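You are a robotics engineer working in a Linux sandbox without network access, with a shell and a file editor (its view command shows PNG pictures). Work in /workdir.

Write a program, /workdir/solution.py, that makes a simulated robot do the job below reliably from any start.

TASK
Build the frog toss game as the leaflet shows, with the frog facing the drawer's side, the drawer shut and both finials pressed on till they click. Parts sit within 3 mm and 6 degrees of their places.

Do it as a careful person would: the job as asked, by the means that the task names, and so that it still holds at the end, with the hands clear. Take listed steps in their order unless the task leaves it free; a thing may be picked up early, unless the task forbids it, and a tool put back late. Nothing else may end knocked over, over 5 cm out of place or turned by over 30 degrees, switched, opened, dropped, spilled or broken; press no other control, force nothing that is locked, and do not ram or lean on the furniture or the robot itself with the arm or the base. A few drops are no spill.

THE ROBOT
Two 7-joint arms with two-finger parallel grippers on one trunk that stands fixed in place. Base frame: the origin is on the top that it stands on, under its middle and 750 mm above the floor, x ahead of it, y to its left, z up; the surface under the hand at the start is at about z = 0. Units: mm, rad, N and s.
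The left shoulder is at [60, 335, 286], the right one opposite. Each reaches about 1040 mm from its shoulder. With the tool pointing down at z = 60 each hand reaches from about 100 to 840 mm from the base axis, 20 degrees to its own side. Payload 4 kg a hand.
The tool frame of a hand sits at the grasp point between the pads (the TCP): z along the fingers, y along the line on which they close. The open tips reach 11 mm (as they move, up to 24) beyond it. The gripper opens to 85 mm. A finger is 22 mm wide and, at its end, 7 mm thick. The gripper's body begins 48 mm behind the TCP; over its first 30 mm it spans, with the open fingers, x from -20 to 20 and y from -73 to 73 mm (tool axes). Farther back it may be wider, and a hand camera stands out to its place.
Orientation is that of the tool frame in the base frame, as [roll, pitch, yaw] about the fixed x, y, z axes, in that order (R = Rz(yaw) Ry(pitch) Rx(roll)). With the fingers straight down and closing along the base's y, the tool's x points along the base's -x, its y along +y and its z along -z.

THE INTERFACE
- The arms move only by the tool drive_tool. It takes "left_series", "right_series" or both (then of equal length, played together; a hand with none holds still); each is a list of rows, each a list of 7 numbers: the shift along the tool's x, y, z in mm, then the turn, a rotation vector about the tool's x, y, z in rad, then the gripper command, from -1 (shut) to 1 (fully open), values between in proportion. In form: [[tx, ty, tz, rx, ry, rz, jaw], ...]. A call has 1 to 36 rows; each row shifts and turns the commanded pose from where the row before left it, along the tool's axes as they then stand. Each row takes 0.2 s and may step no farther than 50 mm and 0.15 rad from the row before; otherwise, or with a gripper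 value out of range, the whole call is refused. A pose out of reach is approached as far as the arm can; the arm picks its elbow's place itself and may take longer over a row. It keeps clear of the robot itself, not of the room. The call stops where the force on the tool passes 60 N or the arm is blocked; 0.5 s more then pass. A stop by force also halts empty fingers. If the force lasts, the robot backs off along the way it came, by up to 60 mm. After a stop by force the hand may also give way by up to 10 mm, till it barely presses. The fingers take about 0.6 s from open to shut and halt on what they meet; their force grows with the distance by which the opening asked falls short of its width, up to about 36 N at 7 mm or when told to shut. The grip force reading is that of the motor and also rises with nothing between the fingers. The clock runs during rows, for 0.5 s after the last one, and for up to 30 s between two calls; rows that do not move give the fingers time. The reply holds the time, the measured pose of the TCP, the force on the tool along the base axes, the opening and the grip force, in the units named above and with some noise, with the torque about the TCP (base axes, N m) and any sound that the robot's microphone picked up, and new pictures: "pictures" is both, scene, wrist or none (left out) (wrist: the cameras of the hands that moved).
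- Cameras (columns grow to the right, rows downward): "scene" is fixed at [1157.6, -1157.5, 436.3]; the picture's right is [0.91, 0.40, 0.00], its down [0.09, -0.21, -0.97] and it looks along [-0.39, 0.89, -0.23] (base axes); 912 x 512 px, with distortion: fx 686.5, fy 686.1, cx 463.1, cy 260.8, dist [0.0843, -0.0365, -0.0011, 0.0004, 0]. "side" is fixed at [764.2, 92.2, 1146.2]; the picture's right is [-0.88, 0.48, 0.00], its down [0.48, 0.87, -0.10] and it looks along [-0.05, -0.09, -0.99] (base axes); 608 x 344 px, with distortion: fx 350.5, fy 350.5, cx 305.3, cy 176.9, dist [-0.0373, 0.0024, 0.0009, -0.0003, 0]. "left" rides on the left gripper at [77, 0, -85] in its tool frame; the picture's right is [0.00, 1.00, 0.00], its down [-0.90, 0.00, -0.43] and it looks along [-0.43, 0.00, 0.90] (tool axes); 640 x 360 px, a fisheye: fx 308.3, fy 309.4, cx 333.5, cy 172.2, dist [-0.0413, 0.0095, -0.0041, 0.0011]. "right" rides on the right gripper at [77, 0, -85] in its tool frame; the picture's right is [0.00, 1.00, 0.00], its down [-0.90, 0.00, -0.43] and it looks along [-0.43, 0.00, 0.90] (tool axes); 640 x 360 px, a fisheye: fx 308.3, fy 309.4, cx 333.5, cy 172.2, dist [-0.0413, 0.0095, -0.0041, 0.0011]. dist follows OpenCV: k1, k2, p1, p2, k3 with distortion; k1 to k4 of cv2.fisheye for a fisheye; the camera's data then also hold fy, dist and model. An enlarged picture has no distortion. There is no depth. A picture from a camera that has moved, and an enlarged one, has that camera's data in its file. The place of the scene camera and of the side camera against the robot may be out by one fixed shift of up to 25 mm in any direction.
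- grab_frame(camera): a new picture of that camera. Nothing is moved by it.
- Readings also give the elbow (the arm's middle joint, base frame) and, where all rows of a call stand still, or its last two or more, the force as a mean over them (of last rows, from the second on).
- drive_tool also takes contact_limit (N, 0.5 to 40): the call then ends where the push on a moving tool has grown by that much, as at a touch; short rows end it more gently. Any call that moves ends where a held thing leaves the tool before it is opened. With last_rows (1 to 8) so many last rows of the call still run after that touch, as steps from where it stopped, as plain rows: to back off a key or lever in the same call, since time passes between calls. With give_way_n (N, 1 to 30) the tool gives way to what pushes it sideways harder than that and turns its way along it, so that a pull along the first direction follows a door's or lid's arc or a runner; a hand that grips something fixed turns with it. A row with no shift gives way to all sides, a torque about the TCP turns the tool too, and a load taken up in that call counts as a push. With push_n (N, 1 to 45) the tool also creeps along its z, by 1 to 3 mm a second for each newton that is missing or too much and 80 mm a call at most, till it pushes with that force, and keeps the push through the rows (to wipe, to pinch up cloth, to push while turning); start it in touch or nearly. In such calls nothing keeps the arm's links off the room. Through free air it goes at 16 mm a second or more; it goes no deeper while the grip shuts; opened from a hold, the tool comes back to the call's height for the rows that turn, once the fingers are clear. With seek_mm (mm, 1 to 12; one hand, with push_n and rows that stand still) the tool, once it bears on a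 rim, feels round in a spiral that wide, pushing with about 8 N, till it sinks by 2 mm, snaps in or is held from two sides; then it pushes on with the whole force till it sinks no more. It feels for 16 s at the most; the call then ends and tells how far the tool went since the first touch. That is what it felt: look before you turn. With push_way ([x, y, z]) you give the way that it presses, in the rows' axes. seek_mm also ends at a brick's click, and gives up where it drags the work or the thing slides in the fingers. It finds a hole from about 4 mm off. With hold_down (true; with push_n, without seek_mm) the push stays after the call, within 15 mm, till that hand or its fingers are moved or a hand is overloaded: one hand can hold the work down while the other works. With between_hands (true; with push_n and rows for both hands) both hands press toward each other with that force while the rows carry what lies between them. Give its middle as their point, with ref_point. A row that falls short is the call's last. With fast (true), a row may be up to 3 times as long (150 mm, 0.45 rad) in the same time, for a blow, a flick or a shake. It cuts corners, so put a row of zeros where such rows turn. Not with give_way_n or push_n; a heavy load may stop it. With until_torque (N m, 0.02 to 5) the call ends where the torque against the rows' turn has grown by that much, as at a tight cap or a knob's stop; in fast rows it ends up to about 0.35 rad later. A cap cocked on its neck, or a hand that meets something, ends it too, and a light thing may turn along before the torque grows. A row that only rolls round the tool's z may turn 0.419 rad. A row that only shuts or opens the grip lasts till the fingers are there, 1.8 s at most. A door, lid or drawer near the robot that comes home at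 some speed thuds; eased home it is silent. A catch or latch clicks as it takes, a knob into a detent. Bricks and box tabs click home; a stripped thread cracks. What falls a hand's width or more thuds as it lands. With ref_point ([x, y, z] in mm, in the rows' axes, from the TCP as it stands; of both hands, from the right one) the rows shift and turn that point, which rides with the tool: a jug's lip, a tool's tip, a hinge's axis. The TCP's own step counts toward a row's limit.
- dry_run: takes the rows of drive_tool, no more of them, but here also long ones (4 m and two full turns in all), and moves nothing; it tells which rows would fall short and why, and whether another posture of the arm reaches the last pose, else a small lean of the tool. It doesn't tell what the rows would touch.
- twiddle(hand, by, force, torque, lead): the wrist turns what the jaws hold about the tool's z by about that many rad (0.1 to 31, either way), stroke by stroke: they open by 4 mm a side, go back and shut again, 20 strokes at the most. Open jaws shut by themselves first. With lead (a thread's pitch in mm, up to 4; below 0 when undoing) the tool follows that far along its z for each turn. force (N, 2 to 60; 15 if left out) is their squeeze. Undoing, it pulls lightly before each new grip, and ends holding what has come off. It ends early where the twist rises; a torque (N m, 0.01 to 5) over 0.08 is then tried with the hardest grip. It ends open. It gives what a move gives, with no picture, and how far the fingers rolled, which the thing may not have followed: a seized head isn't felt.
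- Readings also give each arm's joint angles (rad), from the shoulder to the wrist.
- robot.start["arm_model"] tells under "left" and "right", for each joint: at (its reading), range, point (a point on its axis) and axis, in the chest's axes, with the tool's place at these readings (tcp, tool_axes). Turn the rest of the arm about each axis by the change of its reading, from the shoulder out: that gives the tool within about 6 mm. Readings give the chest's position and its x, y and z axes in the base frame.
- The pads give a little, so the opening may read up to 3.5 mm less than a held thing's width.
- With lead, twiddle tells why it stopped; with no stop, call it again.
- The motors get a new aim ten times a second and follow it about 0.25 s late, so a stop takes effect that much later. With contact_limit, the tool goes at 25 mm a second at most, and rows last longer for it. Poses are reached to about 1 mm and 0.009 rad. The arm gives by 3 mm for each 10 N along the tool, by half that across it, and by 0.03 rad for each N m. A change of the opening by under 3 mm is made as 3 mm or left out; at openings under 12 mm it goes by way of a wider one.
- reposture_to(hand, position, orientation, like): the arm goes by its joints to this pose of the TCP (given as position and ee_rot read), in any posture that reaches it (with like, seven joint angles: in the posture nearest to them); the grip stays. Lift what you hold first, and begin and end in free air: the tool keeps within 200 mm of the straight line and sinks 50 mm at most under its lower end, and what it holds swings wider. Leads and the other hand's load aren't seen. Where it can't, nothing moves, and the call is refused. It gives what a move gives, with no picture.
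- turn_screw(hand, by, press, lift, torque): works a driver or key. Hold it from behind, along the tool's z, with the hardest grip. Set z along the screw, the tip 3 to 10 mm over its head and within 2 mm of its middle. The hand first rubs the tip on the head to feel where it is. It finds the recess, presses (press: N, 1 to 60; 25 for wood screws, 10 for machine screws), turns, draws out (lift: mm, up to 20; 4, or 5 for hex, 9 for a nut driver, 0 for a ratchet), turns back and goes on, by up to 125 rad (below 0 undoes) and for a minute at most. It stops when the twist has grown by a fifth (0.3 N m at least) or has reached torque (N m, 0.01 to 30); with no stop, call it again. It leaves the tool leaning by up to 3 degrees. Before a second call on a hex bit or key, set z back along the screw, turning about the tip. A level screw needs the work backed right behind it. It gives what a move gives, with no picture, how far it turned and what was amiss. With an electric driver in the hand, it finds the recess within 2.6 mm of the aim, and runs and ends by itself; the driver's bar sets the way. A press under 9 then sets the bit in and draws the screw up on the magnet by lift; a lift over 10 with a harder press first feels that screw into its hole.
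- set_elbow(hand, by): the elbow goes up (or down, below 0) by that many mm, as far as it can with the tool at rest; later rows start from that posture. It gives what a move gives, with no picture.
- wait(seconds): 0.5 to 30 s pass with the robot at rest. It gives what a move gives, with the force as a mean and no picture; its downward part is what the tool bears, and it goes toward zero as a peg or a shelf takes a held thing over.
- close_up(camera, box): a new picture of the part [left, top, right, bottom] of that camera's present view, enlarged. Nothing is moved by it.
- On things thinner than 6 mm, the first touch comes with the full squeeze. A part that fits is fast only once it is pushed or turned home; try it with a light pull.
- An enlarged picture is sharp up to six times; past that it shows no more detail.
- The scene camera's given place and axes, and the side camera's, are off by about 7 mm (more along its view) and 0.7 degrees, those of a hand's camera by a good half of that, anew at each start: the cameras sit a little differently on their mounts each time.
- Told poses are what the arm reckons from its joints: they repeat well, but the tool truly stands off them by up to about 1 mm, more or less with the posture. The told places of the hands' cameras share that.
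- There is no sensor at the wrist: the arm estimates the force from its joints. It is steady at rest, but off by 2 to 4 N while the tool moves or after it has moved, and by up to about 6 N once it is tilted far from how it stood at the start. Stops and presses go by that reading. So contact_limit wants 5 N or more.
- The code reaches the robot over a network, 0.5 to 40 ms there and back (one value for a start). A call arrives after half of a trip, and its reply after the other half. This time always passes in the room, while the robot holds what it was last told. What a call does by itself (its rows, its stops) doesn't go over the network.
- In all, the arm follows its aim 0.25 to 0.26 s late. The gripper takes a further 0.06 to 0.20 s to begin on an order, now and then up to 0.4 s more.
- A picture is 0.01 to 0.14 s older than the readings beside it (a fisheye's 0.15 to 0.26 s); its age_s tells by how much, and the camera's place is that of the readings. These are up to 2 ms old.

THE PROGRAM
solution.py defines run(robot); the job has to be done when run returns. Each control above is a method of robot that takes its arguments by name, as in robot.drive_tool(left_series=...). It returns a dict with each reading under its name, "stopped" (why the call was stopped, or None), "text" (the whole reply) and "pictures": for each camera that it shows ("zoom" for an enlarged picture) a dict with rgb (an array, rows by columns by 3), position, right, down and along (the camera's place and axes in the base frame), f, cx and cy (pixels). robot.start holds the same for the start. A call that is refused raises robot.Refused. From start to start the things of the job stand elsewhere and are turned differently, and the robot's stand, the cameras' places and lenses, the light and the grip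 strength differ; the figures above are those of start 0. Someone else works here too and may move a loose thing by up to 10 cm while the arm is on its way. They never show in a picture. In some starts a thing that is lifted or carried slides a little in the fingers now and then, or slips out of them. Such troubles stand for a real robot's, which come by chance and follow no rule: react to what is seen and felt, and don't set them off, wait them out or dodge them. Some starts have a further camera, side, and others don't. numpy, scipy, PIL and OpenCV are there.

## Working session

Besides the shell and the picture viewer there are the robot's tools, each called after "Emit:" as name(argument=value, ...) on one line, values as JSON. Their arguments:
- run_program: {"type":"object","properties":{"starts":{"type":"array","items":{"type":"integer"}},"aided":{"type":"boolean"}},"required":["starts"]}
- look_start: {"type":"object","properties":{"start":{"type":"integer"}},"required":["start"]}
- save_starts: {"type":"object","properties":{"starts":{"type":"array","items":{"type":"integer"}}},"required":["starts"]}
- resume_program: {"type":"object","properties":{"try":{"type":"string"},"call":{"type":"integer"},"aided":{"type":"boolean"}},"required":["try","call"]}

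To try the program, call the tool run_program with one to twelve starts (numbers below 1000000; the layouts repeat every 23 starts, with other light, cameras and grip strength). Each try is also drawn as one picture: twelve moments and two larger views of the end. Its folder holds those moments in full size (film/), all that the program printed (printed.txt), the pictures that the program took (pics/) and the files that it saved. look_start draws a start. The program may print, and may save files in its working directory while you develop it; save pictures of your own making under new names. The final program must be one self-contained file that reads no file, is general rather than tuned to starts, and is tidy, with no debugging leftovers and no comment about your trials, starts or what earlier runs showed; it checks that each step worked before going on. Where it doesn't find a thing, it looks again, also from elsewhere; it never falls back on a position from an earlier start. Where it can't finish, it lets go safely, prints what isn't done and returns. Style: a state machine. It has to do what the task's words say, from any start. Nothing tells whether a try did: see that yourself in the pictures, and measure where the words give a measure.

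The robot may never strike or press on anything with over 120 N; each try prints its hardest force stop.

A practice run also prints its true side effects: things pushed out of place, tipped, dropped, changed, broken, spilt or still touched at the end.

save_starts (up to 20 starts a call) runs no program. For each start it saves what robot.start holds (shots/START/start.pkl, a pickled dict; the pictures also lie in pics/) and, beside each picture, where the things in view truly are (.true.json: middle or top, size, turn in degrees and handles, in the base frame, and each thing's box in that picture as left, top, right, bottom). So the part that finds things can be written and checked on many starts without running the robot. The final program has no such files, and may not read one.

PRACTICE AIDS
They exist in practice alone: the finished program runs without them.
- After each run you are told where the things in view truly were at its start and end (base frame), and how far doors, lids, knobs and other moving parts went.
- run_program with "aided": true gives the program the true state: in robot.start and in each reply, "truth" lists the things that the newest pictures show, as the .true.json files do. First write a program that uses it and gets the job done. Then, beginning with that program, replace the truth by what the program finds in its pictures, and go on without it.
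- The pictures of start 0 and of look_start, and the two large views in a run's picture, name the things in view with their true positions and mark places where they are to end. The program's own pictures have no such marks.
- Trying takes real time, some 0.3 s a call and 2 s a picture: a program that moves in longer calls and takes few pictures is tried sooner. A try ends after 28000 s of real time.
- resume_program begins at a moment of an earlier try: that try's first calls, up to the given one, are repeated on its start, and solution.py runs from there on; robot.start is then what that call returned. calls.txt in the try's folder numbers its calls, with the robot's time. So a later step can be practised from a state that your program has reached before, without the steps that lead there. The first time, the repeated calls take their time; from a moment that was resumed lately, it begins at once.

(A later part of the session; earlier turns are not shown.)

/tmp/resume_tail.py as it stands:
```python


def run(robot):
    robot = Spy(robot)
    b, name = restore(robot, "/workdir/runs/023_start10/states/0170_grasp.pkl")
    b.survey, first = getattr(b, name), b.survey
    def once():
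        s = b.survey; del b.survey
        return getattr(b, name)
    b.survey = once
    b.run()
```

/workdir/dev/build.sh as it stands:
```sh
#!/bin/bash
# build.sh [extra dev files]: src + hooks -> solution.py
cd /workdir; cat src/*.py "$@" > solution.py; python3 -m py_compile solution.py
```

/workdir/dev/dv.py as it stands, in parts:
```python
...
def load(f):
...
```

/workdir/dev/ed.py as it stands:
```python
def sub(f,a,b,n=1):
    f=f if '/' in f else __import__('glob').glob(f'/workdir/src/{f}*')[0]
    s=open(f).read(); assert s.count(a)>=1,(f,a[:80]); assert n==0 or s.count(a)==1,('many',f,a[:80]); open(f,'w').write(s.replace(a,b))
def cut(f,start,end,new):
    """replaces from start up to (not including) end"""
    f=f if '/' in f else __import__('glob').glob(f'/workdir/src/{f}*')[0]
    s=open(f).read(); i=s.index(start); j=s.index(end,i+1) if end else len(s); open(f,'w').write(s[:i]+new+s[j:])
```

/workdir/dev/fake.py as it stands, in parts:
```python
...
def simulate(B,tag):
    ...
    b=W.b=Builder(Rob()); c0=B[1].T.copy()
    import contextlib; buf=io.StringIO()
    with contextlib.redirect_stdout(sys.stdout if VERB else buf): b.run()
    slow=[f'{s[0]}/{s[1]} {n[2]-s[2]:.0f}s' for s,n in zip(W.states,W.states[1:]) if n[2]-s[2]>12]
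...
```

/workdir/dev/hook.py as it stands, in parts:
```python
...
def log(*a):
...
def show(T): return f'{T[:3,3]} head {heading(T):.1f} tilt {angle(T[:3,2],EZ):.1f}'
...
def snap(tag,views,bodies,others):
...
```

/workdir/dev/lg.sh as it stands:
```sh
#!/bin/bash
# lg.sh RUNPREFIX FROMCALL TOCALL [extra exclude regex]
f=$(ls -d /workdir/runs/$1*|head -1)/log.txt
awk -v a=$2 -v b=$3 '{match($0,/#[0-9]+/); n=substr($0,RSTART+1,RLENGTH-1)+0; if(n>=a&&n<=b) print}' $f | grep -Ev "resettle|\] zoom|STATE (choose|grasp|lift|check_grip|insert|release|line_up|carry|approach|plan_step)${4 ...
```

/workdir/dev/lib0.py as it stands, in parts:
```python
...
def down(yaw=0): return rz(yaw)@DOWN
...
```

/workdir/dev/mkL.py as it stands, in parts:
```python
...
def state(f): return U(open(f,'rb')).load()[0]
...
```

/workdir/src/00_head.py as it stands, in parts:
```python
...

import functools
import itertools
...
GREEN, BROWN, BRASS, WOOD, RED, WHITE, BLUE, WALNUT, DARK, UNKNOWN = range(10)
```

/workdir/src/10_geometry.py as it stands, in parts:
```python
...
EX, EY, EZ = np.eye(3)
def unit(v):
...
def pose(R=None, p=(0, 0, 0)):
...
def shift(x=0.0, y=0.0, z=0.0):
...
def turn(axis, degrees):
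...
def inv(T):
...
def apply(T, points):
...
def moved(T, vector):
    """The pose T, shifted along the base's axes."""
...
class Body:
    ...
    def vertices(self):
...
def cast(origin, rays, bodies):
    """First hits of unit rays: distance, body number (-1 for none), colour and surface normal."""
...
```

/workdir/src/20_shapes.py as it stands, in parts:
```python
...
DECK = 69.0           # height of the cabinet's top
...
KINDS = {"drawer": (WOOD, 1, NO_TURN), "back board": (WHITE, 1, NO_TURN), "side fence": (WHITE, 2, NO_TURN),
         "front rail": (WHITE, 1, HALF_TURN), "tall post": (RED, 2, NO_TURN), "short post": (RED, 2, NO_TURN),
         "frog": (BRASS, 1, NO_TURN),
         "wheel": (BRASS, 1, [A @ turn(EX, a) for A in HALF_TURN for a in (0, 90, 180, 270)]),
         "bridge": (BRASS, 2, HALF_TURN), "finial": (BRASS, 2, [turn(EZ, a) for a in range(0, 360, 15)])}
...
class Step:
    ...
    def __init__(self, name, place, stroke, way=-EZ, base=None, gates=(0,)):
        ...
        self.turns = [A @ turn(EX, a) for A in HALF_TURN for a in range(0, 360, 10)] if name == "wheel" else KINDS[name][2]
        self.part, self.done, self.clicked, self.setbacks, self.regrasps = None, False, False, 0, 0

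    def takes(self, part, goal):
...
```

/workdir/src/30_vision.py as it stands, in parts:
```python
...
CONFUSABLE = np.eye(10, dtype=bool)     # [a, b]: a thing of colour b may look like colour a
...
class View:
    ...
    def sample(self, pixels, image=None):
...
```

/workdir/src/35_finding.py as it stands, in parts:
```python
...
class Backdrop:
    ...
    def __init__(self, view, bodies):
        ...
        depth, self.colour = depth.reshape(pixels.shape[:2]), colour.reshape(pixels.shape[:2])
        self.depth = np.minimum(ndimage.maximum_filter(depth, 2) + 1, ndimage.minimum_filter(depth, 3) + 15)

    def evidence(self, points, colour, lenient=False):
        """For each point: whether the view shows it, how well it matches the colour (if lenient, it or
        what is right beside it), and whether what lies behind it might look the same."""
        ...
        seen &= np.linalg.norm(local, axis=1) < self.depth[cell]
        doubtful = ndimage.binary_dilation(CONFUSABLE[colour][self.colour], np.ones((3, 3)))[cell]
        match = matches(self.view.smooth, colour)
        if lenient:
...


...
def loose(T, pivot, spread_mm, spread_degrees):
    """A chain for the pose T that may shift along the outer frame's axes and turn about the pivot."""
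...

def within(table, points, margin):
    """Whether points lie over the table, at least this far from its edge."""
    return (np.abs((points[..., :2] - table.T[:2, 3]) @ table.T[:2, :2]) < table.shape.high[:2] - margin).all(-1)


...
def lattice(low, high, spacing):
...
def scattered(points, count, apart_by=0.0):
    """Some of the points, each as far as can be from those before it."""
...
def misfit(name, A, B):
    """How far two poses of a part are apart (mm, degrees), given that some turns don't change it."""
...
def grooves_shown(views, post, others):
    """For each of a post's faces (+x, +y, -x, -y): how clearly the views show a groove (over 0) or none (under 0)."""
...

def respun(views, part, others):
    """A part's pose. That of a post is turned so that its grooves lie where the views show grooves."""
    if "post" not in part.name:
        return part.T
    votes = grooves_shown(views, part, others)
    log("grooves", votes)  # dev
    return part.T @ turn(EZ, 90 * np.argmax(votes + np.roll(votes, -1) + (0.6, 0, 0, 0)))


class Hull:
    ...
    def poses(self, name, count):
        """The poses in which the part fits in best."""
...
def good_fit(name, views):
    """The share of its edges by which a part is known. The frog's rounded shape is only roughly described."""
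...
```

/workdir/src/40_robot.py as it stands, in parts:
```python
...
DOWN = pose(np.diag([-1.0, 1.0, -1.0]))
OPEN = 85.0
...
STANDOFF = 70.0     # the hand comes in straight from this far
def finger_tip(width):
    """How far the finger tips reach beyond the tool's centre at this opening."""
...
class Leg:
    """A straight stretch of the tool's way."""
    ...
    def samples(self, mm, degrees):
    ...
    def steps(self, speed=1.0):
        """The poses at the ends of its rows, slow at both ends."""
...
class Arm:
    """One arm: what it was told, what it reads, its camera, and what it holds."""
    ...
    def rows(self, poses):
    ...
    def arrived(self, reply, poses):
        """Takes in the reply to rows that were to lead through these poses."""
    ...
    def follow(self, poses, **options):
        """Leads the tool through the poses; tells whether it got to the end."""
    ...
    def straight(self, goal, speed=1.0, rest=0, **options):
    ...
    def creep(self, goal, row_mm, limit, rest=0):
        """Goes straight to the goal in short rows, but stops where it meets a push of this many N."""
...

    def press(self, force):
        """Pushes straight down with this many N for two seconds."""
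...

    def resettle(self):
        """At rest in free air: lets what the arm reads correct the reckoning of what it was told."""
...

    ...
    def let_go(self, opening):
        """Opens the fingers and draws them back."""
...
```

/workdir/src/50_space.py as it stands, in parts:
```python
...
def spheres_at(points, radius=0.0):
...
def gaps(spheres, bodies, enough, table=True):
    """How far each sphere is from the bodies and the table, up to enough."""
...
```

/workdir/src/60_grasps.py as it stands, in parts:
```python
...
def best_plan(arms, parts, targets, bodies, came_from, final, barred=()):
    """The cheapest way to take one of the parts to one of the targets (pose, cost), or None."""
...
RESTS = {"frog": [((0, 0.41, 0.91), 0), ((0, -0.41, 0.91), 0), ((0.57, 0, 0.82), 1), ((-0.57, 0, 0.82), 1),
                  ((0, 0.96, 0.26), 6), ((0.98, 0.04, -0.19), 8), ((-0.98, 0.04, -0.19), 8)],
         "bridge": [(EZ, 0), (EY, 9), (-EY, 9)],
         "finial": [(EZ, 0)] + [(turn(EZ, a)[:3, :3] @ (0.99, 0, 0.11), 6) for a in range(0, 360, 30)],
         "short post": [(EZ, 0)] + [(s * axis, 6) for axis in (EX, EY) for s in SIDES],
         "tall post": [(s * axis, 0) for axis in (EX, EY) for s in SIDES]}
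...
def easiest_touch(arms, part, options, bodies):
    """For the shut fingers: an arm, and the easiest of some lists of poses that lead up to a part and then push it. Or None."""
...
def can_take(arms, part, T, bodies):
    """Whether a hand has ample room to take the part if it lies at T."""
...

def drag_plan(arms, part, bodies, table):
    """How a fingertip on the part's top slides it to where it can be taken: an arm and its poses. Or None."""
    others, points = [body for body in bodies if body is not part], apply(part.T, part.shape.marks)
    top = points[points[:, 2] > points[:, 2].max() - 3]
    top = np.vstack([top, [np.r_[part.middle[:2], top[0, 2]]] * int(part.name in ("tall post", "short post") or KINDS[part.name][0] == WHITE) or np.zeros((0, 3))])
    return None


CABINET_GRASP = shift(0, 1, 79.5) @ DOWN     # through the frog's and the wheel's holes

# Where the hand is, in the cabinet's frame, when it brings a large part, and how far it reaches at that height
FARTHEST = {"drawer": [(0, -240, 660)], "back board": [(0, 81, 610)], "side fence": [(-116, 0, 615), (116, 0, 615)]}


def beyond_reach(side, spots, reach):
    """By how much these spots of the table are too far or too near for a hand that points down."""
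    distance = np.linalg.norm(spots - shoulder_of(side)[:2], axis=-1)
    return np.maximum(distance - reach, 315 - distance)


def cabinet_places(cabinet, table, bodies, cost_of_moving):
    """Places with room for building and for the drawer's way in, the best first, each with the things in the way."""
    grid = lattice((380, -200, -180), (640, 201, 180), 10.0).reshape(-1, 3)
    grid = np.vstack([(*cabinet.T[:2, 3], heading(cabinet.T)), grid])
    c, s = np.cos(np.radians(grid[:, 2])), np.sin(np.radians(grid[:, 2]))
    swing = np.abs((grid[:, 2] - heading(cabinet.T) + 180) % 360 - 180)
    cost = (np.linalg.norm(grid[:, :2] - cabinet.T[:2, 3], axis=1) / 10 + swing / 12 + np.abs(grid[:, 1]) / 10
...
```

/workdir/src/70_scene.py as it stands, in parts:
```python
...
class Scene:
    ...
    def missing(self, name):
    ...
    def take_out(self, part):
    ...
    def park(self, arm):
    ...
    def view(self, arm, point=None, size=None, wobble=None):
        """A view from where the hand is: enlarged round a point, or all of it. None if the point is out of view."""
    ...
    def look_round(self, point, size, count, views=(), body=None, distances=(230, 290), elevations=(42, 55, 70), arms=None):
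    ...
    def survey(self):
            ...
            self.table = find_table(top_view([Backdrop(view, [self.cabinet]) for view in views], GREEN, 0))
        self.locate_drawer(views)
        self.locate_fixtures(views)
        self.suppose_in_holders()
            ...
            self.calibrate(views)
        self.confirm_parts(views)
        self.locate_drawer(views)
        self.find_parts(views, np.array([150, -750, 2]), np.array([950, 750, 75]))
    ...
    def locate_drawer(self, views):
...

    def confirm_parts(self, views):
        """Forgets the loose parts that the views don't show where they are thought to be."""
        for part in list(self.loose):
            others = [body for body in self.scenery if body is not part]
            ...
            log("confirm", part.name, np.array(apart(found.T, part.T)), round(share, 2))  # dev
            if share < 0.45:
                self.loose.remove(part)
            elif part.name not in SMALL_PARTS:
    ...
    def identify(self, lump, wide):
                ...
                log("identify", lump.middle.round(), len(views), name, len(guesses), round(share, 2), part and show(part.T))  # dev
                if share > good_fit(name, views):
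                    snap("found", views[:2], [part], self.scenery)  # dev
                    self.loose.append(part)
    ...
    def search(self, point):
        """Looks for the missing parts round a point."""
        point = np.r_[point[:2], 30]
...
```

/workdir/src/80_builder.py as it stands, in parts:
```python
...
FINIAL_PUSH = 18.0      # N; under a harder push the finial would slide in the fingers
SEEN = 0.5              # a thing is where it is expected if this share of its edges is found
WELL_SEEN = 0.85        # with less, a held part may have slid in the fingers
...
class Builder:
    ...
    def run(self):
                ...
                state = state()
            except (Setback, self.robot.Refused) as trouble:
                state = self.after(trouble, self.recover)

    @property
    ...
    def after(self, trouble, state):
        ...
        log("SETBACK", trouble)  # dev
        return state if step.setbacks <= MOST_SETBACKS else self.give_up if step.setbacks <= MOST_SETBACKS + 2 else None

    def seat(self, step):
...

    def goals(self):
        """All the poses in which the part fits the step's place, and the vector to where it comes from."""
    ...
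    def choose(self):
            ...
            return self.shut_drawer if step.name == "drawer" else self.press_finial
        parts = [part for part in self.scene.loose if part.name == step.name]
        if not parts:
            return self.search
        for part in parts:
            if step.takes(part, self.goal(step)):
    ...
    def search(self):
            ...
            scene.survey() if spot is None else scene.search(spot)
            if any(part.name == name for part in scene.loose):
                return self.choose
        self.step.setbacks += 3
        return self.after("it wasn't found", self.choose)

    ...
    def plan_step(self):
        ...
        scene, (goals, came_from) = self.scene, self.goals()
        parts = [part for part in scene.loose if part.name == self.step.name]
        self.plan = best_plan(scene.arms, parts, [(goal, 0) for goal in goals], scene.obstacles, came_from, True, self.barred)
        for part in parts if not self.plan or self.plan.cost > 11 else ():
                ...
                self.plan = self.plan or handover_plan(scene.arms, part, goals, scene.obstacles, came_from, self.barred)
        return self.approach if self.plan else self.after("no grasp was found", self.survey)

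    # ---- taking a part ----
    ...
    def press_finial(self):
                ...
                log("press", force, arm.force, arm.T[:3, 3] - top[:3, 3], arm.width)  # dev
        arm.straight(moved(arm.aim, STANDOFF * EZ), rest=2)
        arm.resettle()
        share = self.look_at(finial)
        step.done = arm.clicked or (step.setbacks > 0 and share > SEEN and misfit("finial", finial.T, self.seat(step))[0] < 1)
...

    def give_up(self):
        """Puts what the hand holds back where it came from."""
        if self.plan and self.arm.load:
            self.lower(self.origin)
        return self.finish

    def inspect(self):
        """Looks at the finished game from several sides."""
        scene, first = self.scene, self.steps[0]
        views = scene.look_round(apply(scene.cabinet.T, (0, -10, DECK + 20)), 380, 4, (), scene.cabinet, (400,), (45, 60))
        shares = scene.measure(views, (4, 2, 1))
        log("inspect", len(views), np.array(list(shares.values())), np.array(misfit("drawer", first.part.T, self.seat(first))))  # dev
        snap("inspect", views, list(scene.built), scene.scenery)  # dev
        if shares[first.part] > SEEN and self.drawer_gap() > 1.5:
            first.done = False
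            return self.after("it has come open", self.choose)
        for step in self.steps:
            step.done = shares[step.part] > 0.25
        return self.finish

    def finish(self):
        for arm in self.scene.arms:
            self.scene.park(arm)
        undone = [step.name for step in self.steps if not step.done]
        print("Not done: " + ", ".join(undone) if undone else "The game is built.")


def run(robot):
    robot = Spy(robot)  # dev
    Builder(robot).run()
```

```bash
cd /workdir; python3 - <<'E'
import sys; sys.path.insert(0,'dev')
from ed import *
cut('60','def drag_plan(','CABINET_GRASP = ','''def drag_plan(arms, part, bodies, table):
    """How a fingertip on the part's top slides it to where it can be taken: an arm and its poses. Or None."""
    others, eye, reach = [body for body in bodies if body is not part], part.middle + 3000 * EZ, part.shape.radius * (EX + EY)
    rays = unit(lattice(part.middle - reach, part.middle + reach + EZ, 3.0).reshape(-1, 3) - eye)
    hits = eye + rays * cast(eye, rays, [part])[0][:, None]
    hits = hits[hits[:, 2] > -20]
    top = hits[hits[:, 2] > hits[:, 2].max() - 4]
    tips = scattered(top[np.argsort(np.linalg.norm(top - hits.mean(0), axis=1))], 3, 25)
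    tools = [shift(*tip + 6 * EZ) @ turn(EZ, degrees) @ turn(EY, lean) @ DOWN @ shift(z=-finger_tip(0) - abs(lean) / 5)
             for tip in tips for degrees in range(0, 360, 30) for lean in (0, -14, 14, -28, 28)]
    outline = apply(part.T, scattered(part.shape.marks, 80)) + 3 * EZ
    leeway = min(gaps(spheres_at(outline), others, 2, table=False).min(), 1) - 1
    for length in (30, 50, 75, 110, 160):
        for slide in (length * turn(EZ, degrees)[:3, 0] for degrees in range(0, 360, 15)):
            swept = spheres_at(np.linspace(outline, outline + slide, length // 4).reshape(-1, 3))
            if (within(table, part.middle + slide, 70) and gaps(swept, others, 2, table=False).min() > leeway
                    and all(can_take(arms, part, moved(part.T, share * slide), others) for share in (0.7, 1))):
                for first in range(0, len(tools), 60):
                    touch = easiest_touch(arms, part, [[moved(tool, share * slide) for share in (0, 0.3, 0.6, 1)]
                                                       for tool in tools[first:first + 60]], bodies)
                    if touch:
                        return touch
    return None


''')
cut('40','    def press(self, force):','    def resettle','''    def press(self, force, slide=np.zeros(3)):
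        """Pushes straight down with this many N, for two seconds or while the tool slides sideways."""
        way = list(Leg(self.aim, moved(self.aim, slide)).samples(5, 5)[1:])
        self.follow([self.aim] * max(10 - len(way), 4) + way, push_n=force, push_way=list(map(float, -self.T[2, :3])))
        self.aim = self.T

''')
sub('80','''        parts = [part for part in scene.loose if part.name == self.step.name]
        self.plan = best_plan(''','''        parts = self.candidates()
        self.plan = best_plan(''')
sub('80','''        return self.approach if self.plan else self.after("no grasp was found", self.survey)
''','''        return self.approach if self.plan else self.after("no grasp was found", self.free_part)

    def free_part(self):
        """Gives the fingers room at a part: it is slid away from what is beside it, or a loose neighbour is put elsewhere."""
        scene, part = self.scene, self.candidates()[0]
        touch = drag_plan(scene.arms, part, scene.obstacles, scene.table)
        if touch:
            arm, (first, *_, last) = self.shut_fingers_at(touch)
            arm.creep(moved(first, -12 * EZ), 2.0, 5)
            arm.press(DRAG_PUSH, (last - first)[:3, 3])
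            log("dragged", (last - first)[:3, 3], (arm.T - last)[:3, 3], arm.force)  # dev
            arm.let_go(0)
            before, part.T = part.T, moved(part.T, (last - first)[:3, 3])
            if not scene.look_again(part, [before]):
                scene.search(part.middle)
            return self.choose
        neighbours = [body for body in scene.loose if body is not part and body.name in RESTS]
        distances = {body: gaps(spheres_at(apply(part.T, part.shape.marks)), [body], 90, table=False).min() for body in neighbours}
        for body in sorted(neighbours, key=distances.get):
            self.plan = self.plan_rest(body) if distances[body] < 70 else None
            if self.plan:
                return self.approach
        return self.survey
''')
sub('80','''    def goals(self):''','''    def candidates(self):
        """The loose parts for this step. One that lies on the cabinet has to go first."""
        parts = [part for part in self.scene.loose if part.name == self.step.name]
        return [part for part in parts if within(self.scene.cabinet, part.middle, -10)] or parts

    def goals(self):''')
sub('80','''        parts = [part for part in self.scene.loose if part.name == step.name]
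        if not parts:
            return self.search
        for part in parts:''','''        if not self.candidates():
            return self.search
        for part in self.candidates():''')
sub('80','''SEEN = 0.5  ''','''DRAG_PUSH = 7.0         # N, on a part that is slid over the table
SEEN = 0.5  ''')
sub('80','''            if any(part.name == name for part in scene.loose):
                return self.choose
        self.step.setbacks += 3
''','''            if scene.missing(name) <= 0 or (spot is None and self.candidates()):
                return self.choose
        self.step.setbacks += 3
''')
sub('35','''def within(table, points, margin):
    """Whether points lie over the table, at least this far from its edge."""
    return (np.abs((points[..., :2] - table.T[:2, 3]) @ table.T[:2, :2]) < table.shape.high[:2] - margin).all(-1)''','''def within(top, points, margin):
    """Whether points lie over the table or the cabinet, at least this far from its edge."""
    return (np.abs((points[..., :2] - top.T[:2, 3]) @ top.T[:2, :2]) < top.shape.high[:2] - margin).all(-1)''')
sub('70','''        self.confirm_parts(views)
''','''        self.confirm_parts(views, list(self.loose))
''')
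sub('70','''    def confirm_parts(self, views):
        """Forgets the loose parts that the views don't show where they are thought to be."""
        for part in list(self.loose):''','''    def confirm_parts(self, views, parts):
        """Forgets those of some loose parts that the views don't show where they are thought to be."""
        for part in parts:''')
sub('70','''            if share < 0.45:
                self.loose.remove(part)''','''            if share < (0.45 if KINDS[part.name][0] in (WHITE, WOOD) else 0.6):
                self.loose.remove(part)''')
sub('70','''        """Looks for the missing parts round a point."""''','''        """Looks for the missing parts round a point. What fell there may have knocked others over."""''')
sub('70','''        self.locate_drawer(views)
        self.find_parts(views, point - (170''','''        self.confirm_parts(views, [part for part in self.loose if np.abs(part.middle - point).max() < 140])
        self.locate_drawer(views)
        self.find_parts(views, point - (170''')
E
cd dev; cat > t16.py <<'E'
from mkL import *
from plot import *
b=state('/workdir/runs/027_start32/states/0504_choose.pkl'); s=b.scene
P=[p for p in s.loose if p.name=='tall post'][0]; s.lumps=[]
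N=min([p for p in s.loose if p is not P],key=lambda p:np.linalg.norm(p.middle-P.middle))
goals,cf=b.goals()
for k in range(2):
    t=time.time(); r=drag_plan(s.arms,P,s.obstacles,s.table); print(r and (r[0].name,show(r[1][0]),(r[1][-1]-r[1][0])[:3,3]),time.time()-t)
    if r:
        T=P.T; P.T=moved(T,(r[1][-1]-r[1][0])[:3,3]); print(b.plan_rest(P,goals,cf)); P.T=T
    if k==0: s.loose.remove(N)
E
python3 t16.py 2>&1 | cut -c1-200; cat resume.sh; sed -n '/^class Leg/,/^class Arm/p' ../src/40_robot.py
```

```text
None 2.5227103233337402
('left', '[465.77 196.06  54.73] rot [148.99 -86.02  18.29] head -60.00 tilt 166.00', array([25. , 43.3,  0. ])) 1.4502854347229004
   LOG plan ('left', 'tall post', array([ 0,  0, 92]), np.int64(22), 38, 38, 'lean', 3, 0) 9.6 7243 1
   LOG plan ('right', 'tall post', array([ 0,  0, 92]), np.int64(22), 38, 38, 'lean', 30, 60) 10.5 870 1
<dv.Plan object at 0x7f61615512b0>
#!/bin/bash
# resume.sh RUNPREFIX NNNN [extra]: build a solution.py that goes on from a saved state
cd /workdir; f=$(ls /workdir/runs/$1*/states/$2*.pkl | head -1); echo $f; shift; shift
cat > /tmp/resume_tail.py <<E2


def run(robot):
    robot = Spy(robot)
    b, name = restore(robot, "$f")
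    b.survey, first = getattr(b, name), b.survey
    def once():
        s = b.survey; del b.survey
        return getattr(b, name)
    b.survey = once
    b.run()
E2
dev/build.sh dev/hook.py /tmp/resume_tail.py "$@"
class Leg:
    """A straight stretch of the tool's way."""

    def __init__(self, A, B, whole_turns=0):
        self.A, self.B, self.whole_turns = A, B, whole_turns
        self.mm = np.linalg.norm(B[:3, 3] - A[:3, 3])
        steps = self.at(np.linspace(0, 1, 9))
        self.degrees = 8 * max(apart(steps[k], steps[k + 1])[1] for k in (0, 4, 7))
        self.rows = max(self.mm / ROW_MM, self.degrees / ROW_DEGREES)

    def at(self, shares):
        return sweep(self.A, self.B, shares, self.whole_turns)

    def samples(self, mm, degrees):
        return self.at(np.linspace(0, 1, int(max(self.mm / mm, self.degrees / degrees)) + 2))

    def steps(self, speed=1.0):
        """The poses at the ends of its rows, slow at both ends."""
        for count in itertools.count(1):
            k = np.arange(count)
            pace = np.minimum(1, np.minimum(k + 0.8, count - k - 0.4) / 1.7)
            if pace.sum() * speed >= self.rows:
                return list(self.at(np.cumsum(pace) / pace.sum()))


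class Arm:
```

```bash
cd /workdir; cat src/00_head.py; python3 - <<'E'
import sys; sys.path.insert(0,'dev')
from ed import *
sub('35','''        self.depth = np.minimum(ndimage.maximum_filter(depth, 2) + 1, ndimage.minimum_filter(depth, 3) + 15)
''','''        self.depth = np.minimum(ndimage.maximum_filter(depth, 2) + 1, ndimage.minimum_filter(depth, 3) + 15)
        light, tray = view.sample(pixels).sum(-1), self.colour == BROWN
        self.too_light_for_tray = tray & (light > 1.5 * np.percentile(light[tray], 30)) if tray.any() else tray
''')
sub('35','''        doubtful = ndimage.binary_dilation(CONFUSABLE[colour][self.colour], np.ones((3, 3)))[cell]
''','''        doubtful = ndimage.binary_dilation(CONFUSABLE[colour][self.colour] & ~self.too_light_for_tray, np.ones((3, 3)))[cell]
''')
sub('80','''            except (Setback, self.robot.Refused) as trouble:
                state = self.after(trouble, self.recover)
''','''            except Exception as trouble:     # a setback, a refused call, or a reckoning that didn't work out
                if not isinstance(trouble, Setback): log("EXCEPTION", __import__("traceback").format_exc())  # dev
                state = self.after(trouble, self.recover)
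''')
sub('80','''        return state if step.setbacks <= MOST_SETBACKS else self.give_up if step.setbacks <= MOST_SETBACKS + 2 else None
''','''        return state if step.setbacks <= MOST_SETBACKS else self.give_up
''')
cut('80','    def give_up(self):','def run(robot)','''    def give_up(self):
        """Puts what a hand holds back where it came from, or failing that, straight down."""
        with contextlib.suppress(Exception):
            if self.plan and self.arm.load:
                self.lower(self.origin)
        for arm in self.scene.arms:
            with contextlib.suppress(Exception):
                if arm.load:
                    arm.creep(moved(arm.aim, -arm.load.vertices[:, 2].min() * EZ), 3.0, 7)
                    arm.let_go(min(arm.width + 12, OPEN))
        return self.finish

    def inspect(self):
        """Looks at the finished game from several sides. A step whose part isn't seen in its place is taken up again."""
        scene, first = self.scene, self.steps[0]
        views = scene.look_round(apply(scene.cabinet.T, (0, -10, DECK + 20)), 380, 4, (), scene.cabinet, (400,), (45, 60))
        shares = scene.measure(views, (4, 2, 1))
        log("inspect", len(views), np.array(list(shares.values())), np.array(misfit("drawer", first.part.T, self.seat(first))))  # dev
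        snap("inspect", views, list(scene.built), scene.scenery)  # dev
        if shares[scene.cabinet] < SEEN:
            return self.after("the cabinet isn't where it was", self.survey)
        if shares[first.part] > SEEN and self.drawer_gap() > 1.5:
            first.done = False
            return self.after("it has come open", self.choose)
        for step in self.steps:
            if shares[step.part] < SEEN and not step.doubted:
                part, step.part, step.done, step.doubted, self.last_seen = step.part, None, False, True, step.part.middle
                scene.take_out(part)
                scene.look_again(part)
                return self.after("it isn't seen in its place", self.choose)
        return self.finish

    def finish(self):
        for arm in self.scene.arms:
            with contextlib.suppress(Exception):
                self.scene.park(arm)
        undone = [step.name for step in self.steps if not step.done]
        print("Not done: " + ", ".join(undone) if undone else "The game is built.")


''')
sub('20','''        self.part, self.done, self.clicked, self.setbacks, self.regrasps = None, False, False, 0, 0
''','''        self.part, self.setbacks, self.regrasps = None, 0, 0
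        self.done = self.clicked = self.doubted = False
''')
sub('00','import functools','import contextlib\nimport functools')
E
cat > dev/drop.py <<'E'


# ---- stress test: every part is dropped once ----
import random as _random
_follow = Arm.follow
_B = []
_dropped = set()
_rng = _random.Random()
DROP_ONLY = None
_init = Builder.__init__
def _new_init(self, robot):
    _init(self, robot); _B.append(self); _rng.seed(int(abs(robot.start["left_position"][0]) * 1000))
Builder.__init__ = _new_init
def _dropping_follow(self, poses, **options):
    import sys
    b = _B[0]; caller = [sys._getframe(k).f_code.co_name for k in (1, 2)]
    key = (id(b.step), self.load is b.scene.cabinet)
    if self.load and key not in _dropped and (not DROP_ONLY or self.load.name in DROP_ONLY) and len(poses) > 6 and len(poses) <= 36:
        if caller[0] in ("travel", "shift_cabinet") or (caller[1] == "lift" and _rng.random() < 0.15):
            _dropped.add(key)
            k = _rng.randrange(2, len(poses) - 2); some = poses[:k + 3]; rows = self.rows(some)
            for row in rows[k:]: row[6] = min(2 * (self.width + 9) / OPEN - 1, 1.0)
            reply = self.robot.drive_tool(**{f"{self.name}_series": rows}); self.arrived(reply, some)
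            T = some[k] @ self.grip
            log("DROP", self.load.name, "row", k, "of", len(poses), apply(T, self.load.shape.middle).round(), "bottom", round(apply(T, self.load.shape.vertices)[:, 2].min()), "in cabinet frame", apply(inv(b.scene.cabinet.T) @ T, self.load.shape.middle).round())
            self.arrived(self.robot.drive_tool(**{f"{self.name}_series": [[0] * 6 + [-1.0]]}), [self.aim])
            self.stopped = "dropped for the test"
            return False
    return _follow(self, poses, **options)
Arm.follow = _dropping_follow
_give_up = Builder.give_up
def give_up(self):
    _give_up(self); step = self.step
    log("GAVE UP", step and step.name); print("GAVE UP", step and step.name)
    if not step or step.name in ("tall post", "short post", "drawer"): return self.finish
    self.steps.remove(step); self.plan = None; self.barred = []
    return self.choose
Builder.give_up = give_up
_print = print
def print(*a, **k):
    if k or "GAVE" in str(a[0]) or "Not done" in str(a[0]) or "is built" in str(a[0]): _print(*a, **k)
E
cat dev/all.sh; dev/build.sh dev/hook.py; cd dev; T=280 W=200 ./all.sh 15 3 2>&1 | tail
```

```text
"""Builds the frog toss game with two arms and their hand cameras."""

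import functools
import itertools

import cv2
import numpy as np
from scipy import ndimage
from scipy.spatial import ConvexHull
from scipy.spatial.transform import Rotation

GREEN, BROWN, BRASS, WOOD, RED, WHITE, BLUE, WALNUT, DARK, UNKNOWN = range(10)
#!/bin/bash
cd /workdir/dev; printf '%s\n' "$@" | OMP_NUM_THREADS=1 OPENBLAS_NUM_THREADS=1 xargs -P2 -I{} sh -c 'timeout ${T:-150} python3 why.py {} 2>&1 | tail -4 || true; ' | cut -c1-${W:-420}
== 3: cab [597.  57.],-14 -> [490.  70.],-10 rows 1773 dry 60 cpu 12 rests [] nowatch 0 []
      tall post: 'FView' object has no attribute 'project' x11 | Not done: tall post, tall post, short post, short post, back board, front rail, side fence, side fence, finial, finial x1
== 15: cab [431. -53.],15 -> [410. -90.],140 rows 2237 dry 74 cpu 12 rests [] nowatch 0 []
      tall post: 'FView' object has no attribute 'project' x11 | Not done: tall post, tall post, short post, short post, back board, front rail, side fence, side fence, finial, finial x1
```

```bash
cd /workdir/dev; grep -n "^dv\.\|^import\|^from" fake.py | head; echo 'dv.grooves_shown=lambda *a:np.zeros(4)' > /tmp/ins; sed -i '0,/^class /{/^class /e cat /tmp/ins
}' fake.py; T=280 W=200 ./all.sh 15 3 9 20 2>&1 | tail
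```

```text
2:import sys; sys.path.insert(0,'/workdir/dev')
3:import dv; from dv import *
4:import io,collections
== 15: cab [431. -53.],15 -> [410. -90.],140 rows 3165 dry 75 cpu 20 rests [] nowatch 0 []
      The game is built. x1 | raise x1
== 3: cab [597.  57.],-14 -> [490.  70.],-10 rows 3243 dry 77 cpu 38 rests ['short post'] nowatch 0 []
      The game is built. x1 | raise x3
== 9: cab [599.  51.],-13 -> [500.  80.],10 rows 3677 dry 94 cpu 69 rests ['drawer', 'frog', 'bridge', 'bridge', 'bridge'] nowatch 0 ['plan_step/bridge 12s']
      The game is built. x1
== 20: cab [485.  50.],167 -> [470.  20.],0 rows 3600 dry 90 cpu 59 rests ['drawer', 'short post', 'short post'] nowatch 0 ['plan_step/short post 17s']
      The game is built. x1 | raise x1
```

```bash
cd /workdir; echo "Step.doubted = False" >> dev/hook.py; cat > dev/stop_at.py <<'E'

_choose = Builder.choose
def choose(self):
    return None if self.step and self.step.name == STOP_AT else _choose(self)
Builder.choose = choose
E
echo 'STOP_AT="back board"' > /tmp/sa.py; dev/resume.sh 027_start32 0504 /tmp/sa.py dev/stop_at.py
```

```text
/workdir/runs/027_start32/states/0504_choose.pkl
```

Emit:
resume_program(try="027_start32", call=504)

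```text
start 32: the program ran to its end; ended at 1152 s after 239 calls; force stops 1, the hardest at 60 N; side effects: none; picture: runs/028_start32/film.png
truly, at the start (base frame, mm): frog game cabinet middle [599.0, 51.0, 48.0], turned -13.0 degrees; short post middle [467.0, 207.0, 30.0], turned 115.0 degrees; short post middle [540.0, 357.0, 38.0], turned -156.0 degrees; tall post middle [633.0, 284.0, 77.0], turned 80.0 degrees; tall post middle [697.0, 273.0, 77.0], turned 80.0 degrees; back board middle [641.0, 480.0, 61.0], turned 170.0 degrees; front rail middle [634.0, 439.0, 23.0], turned 170.0 degrees; side fence middle [662.0, 391.0, 58.0], turned 170.0 degrees; side fence middle [655.0, 350.0, 58.0], turned 170.0 degrees; brass bridge middle [740.0, -351.0, 27.0], turned 127.0 degrees; brass bridge middle [705.0, -312.0, 21.0], turned 7.0 degrees; brass frog middle [757.0, -171.0, 30.0], turned 149.0 degrees; paddle wheel middle [614.0, -225.0, 30.0], turned 90.0 degrees; token drawer middle [504.0, -255.0, 30.0], turned 90.0 degrees; finial middle [581.0, -111.0, 15.0], turned 133.0 degrees; finial middle [615.0, -305.0, 20.0], turned 90.0 degrees
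truly, at the end (base frame, mm): frog game cabinet middle [500.0, 81.0, 48.0], turned 10.0 degrees; short post middle [628.0, 20.0, 83.0], turned 100.0 degrees; short post middle [400.0, -19.0, 83.0], turned 10.0 degrees; tall post middle [600.0, 180.0, 120.0], turned -170.0 degrees; tall post middle [372.0, 140.0, 120.0], turned -81.0 degrees; back board middle [641.0, 480.0, 61.0], turned 170.0 degrees; front rail middle [634.0, 439.0, 23.0], turned 170.0 degrees; side fence middle [662.0, 391.0, 58.0], turned 170.0 degrees; side fence middle [655.0, 350.0, 58.0], turned 170.0 degrees; brass bridge middle [443.0, 34.0, 82.0], turned -170.0 degrees; brass bridge middle [569.0, 56.0, 82.0], turned -171.0 degrees; brass frog middle [494.0, 113.0, 88.0], turned 10.0 degrees; paddle wheel middle [507.0, 42.0, 88.0], turned -170.0 degrees; token drawer middle [506.0, 46.0, 32.0], turned 10.0 degrees; finial middle [540.0, -499.0, 12.0], turned -159.0 degrees; finial middle [615.0, -305.0, 20.0], turned 90.0 degrees
tall post: no grasp was found
tall post: no grasp was found
tall post: no grasp was found
tall post: the tall post didn't come up: stopped in row 9 (left hand): the held thing left the tool; the commanded pose is now the measured one
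tall post: the tall post slipped out of the fingers
```

```bash
cd /workdir; W=200 dev/lg.sh 028_start32 504 660 "watch|line up|entry|entered|inserted|confirm|TEXT" | head -70
```

```text
[731.9 #504] STATE once tall post
[731.9 #504] plan None inf 176 0
[731.9 #504] plan None inf 8952 0
[731.9 #504] plan None inf 8952 0
[731.9 #504] SETBACK no grasp was found
[731.9 #504] STATE free_part tall post
[731.9 #504] plan None inf 0 0
[731.9 #504] plan ('left', 'short post', ([0, 0, 23]), (22), 38, 38, 'lean', 0, 0) 23.78 11611 6
[731.9 #504] plan ('left', 'short post', ([0, 0, 33]), (22), 38, 38, 'lean', 30, 60) 9.4 728 3
[756.5 #507] standoff short post 0.97 [-0.6 0.61 -0.49] 0.2
[756.5 #507] grooves [0. 0. -1. 0.]
[763.5 #511] grasp True 22.1 22 [0.05 -0.15 -0.51] [1.8 -1.1 1.]
[766.3 #512] STATE put_down tall post
[776.9 #515] STOP drive_tool stopped in row 18 (left hand): the force on the tool changed by as much as was asked; the commanded pose now lies on the row's line, as far along as the tool got
[776.9 #515] lowered [0.34 0.06 0.66] [-2. -0.4 2.3]
[781.1 #518] STATE look_again tall post
[790.1 #524] elbow raised left 99 [-2. -48. -3.] [0.44 -0.08 -0.1]
[793.6 #528] grooves [0. 0. -3. -0.63]
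[793.6 #528] grooves [0. 0. -3. -0.65]
[793.6 #528] look again short post 0.75 [0.48 0.31]
[793.6 #528] plan None inf 176 0
[793.6 #528] plan None inf 8982 0
[793.6 #528] plan None inf 8982 0
[793.6 #528] SETBACK no grasp was found
[793.6 #528] STATE free_part tall post
[817.6 #532] STOP drive_tool stopped in row 7 (left hand): the force on the tool changed by as much as was asked; the commanded pose now lies on the row's line, as far along as the tool got
[821.1 #533] dragged [25. 43.3 0.] [0.43 -0.76 -8.83] [1.1 -1.1 1.7]
[821.7 #534] STOP drive_tool stopped in row 1 (left hand): the force on the tool passed its limit at 60 N (the readings are from after the stop); the commanded pose is now the measured one
[832.5 #545] grooves [0. 2.07 0.21 0.]
[832.5 #545] grooves [0. -0.13 0. 0.]
[832.5 #545] grooves [0. 1.51 -1.27 0.]
[832.5 #545] look again tall post 0.26 [49.12 3.88]
[845.9 #560] lumps [(4, ([489., 218., 22.]), 1247)]
[853.5 #569] grooves [0. 3. 0. 0.]
[853.5 #569] grooves [0. 0. 0. 3.]
[853.5 #569] identify [489. 218. 22.] 3 tall post 2 0.92 [544.24 222.09 11.98] head -86.4 tilt 90.0
[853.5 #569] plan None inf 234 0
[853.5 #569] plan None inf 9470 0
[853.5 #569] plan None inf 9470 0
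[853.5 #569] SETBACK no grasp was found
[853.5 #569] STATE free_part tall post
[877.4 #573] STOP drive_tool stopped in row 6 (left hand): the force on the tool changed by as much as was asked; the commanded pose now lies on the row's line, as far along as the tool got
[880.1 #574] dragged [21.21 21.21 0.] [0.76 -0.49 -7.55] [-2.4 -0.2 5.7]
[893.5 #586] grooves [0. 3. 1. 0.]
[893.5 #586] grooves [0. 3. 1. 0.]
[893.5 #586] grooves [-1.97 2.4 1. 0.]
[893.5 #586] look again tall post 0.85 [1.09 89.55]
[893.5 #586] plan ('right', 'tall post', ([0, 0, 92]), (22), 38, 38, 'lean', 30, 60) 13.95 256 13
[893.5 #586] plan ('left', 'tall post', ([0, 0, 92]), (22), 38, 38, 'lean', 0, 0) 8.79 8893 3
[893.5 #586] plan ('left', 'tall post', ([0, 0, 76]), (22), 38, 38, 'lean', 40, 50) 10.78 1076 7
[904.6 #589] standoff tall post 0.97 [0.1 -0.44 0.15] 0.4
[904.6 #589] grooves [1. 0. 0. 0.]
[911.4 #593] grasp True 22.1 22 [0.49 -0.04 0.36] [-1. 0.8 0.4]
[914.1 #594] STATE put_down tall post
[924.1 #597] lowered [0.4 -0.1 0.36] [0.5 0.7 4.8]
[928.0 #600] STATE look_again tall post
[940.1 #611] grooves [3. 1. 0. 0.]
[940.1 #611] grooves [3. 1. 0. 0.]
[940.1 #611] look again tall post 0.85 [0.54 0.74]
[940.1 #611] plan ('left', 'tall post', ([0, 0, 76]), (22), 38, 38, 'lean', 40, 50) 10.74 1086 7
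[950.1 #616] standoff tall post 0.9 [0.16 0.61 0.17] 0.4
[950.1 #616] grooves [0.95 0. 0. 0.]
[957.7 #620] grasp True 22.1 22 [-0.03 0.22 0.79] [1.8 1.8 0.1]
[959.8 #621] STOP drive_tool stopped in row 9 (left hand): the held thing left the tool; the commanded pose is now the measured one
[959.8 #621] SETBACK the tall post didn't come up: stopped in row 9 (left hand): the held thing left the tool; the commanded pose is now the measured one
[959.8 #621] STATE recover tall post
[962.5 #622] STATE dropped tall post
[963.7 #623] SETBACK the tall post slipped out of the fingers
[963.7 #623] STATE look_again tall post
[974.7 #634] grooves [3. 1. 0. -0.64]
```

```bash
cd /workdir; ls runs/028_start32; grep -n -A3 -B3 "^533 " runs/028_start32/calls.txt | cut -c1-250; grep -E "#53[1-7]\]" runs/028_start32/log.txt | cut -c1-330; ls runs/028_start32/film | tr '\n' ' '
```

```text
calls.txt
film
film.png
log.txt
pics
printed.txt
snaps
solution.py
states
530-530 812.4 s drive_tool
531-531 815.7 s drive_tool
532-532 817.6 s drive_tool
533:533 821.1 s drive_tool
534-534 821.7 s drive_tool
535-535 823.5 s drive_tool
536-536 825.0 s drive_tool
[ 817.6 #532] STOP drive_tool stopped in row 7 (left hand): the force on the tool changed by as much as was asked; the commanded pose now lies on the row's line, as far along as the tool got
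[ 821.1 #533] dragged [25.  43.3  0. ] [ 0.43 -0.76 -8.83] [ 1.1 -1.1  1.7]
[ 821.7 #534] STOP drive_tool stopped in row 1 (left hand): the force on the tool passed its limit at 60 N (the readings are from after the stop); the commanded pose is now the measured one
[ 821.7 #534] TEXT drive_tool stopped in row 1 (left hand): the force on the tool passed its limit at 60 N (the readings are from after the stop); the commanded pose is now the measured one
[ 823.5 #535] TEXT drive_tool stops so far: 1, the hardest at 60 N
[ 825.0 #536] TEXT drive_tool stops so far: 1, the hardest at 60 N
[ 825.0 #536] resettle left [-0.05  0.41  0.77] 0.11 q [ 0.05  0.47  0.04  2.01 -0.42  0.57 -1.77] elbow [-1. 62.  6.]
00_0s.png 01_39s.png 02_81s.png 03_123s.png 04_175s.png 05_251s.png 06_387s.png 07_539s.png 08_708s.png 09_854s.png 10_1005s.png 11_1152s.png 
```

```bash
cd /workdir; python3 - <<'E'
import sys; sys.path.insert(0,'dev')
from ed import *
cut('40','    def press(self, force','    def resettle','''    def press(self, force):
        """Pushes straight down with this many N for two seconds."""
        self.follow([self.aim] * 10, push_n=force, push_way=list(map(float, -self.T[2, :3])))
        self.aim = self.T

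''')
sub('80','''            arm.press(DRAG_PUSH, (last - first)[:3, 3])
''','''            arm.straight(moved(arm.aim, -2 * EZ))
            arm.creep(moved(arm.aim, (last - first)[:3, 3]), 4.0, 15)
''')
sub('80','''            arm.let_go(0)
''','''            arm.straight(moved(arm.aim, STANDOFF * EZ), rest=2)
            arm.resettle()
''')
sub('80','''DRAG_PUSH = 7.0         # N, on a part that is slid over the table
''','')
sub('35','''def respun(views, part, others):
    """A part's pose. That of a post is turned so that its grooves lie where the views show grooves."""
    if "post" not in part.name:
        return part.T
    votes = grooves_shown(views, part, others)
    log("grooves", votes)  # dev
    return part.T @ turn(EZ, 90 * np.argmax(votes + np.roll(votes, -1) + (0.6, 0, 0, 0)))
''','''def spin_scores(views, part, others):
    """How well the views bear out a part's pose and, for a post, the three further quarter turns about its axis."""
    if "post" not in part.name:
        return np.array([9.0, 0, 0, 0])
    votes = grooves_shown(views, part, others)
    log("grooves", votes)  # dev
    return votes + np.roll(votes, -1)


def respun(views, part, others):
    """A part's pose. That of a post is turned so that its grooves lie where the views show grooves."""
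    return part.T @ turn(EZ, 90 * np.argmax(spin_scores(views, part, others) + (0.6, 0, 0, 0)))
''')
sub('70','''                if share > good_fit(name, views):
                    snap''','''                if share > good_fit(name, views) and (count > 3 or np.ptp(np.sort(spin_scores(views, part, self.scenery))[2:]) > 0.6):
                    snap''')
E
dev/build.sh dev/hook.py dev/drop.py
```

```text
(no output)
```

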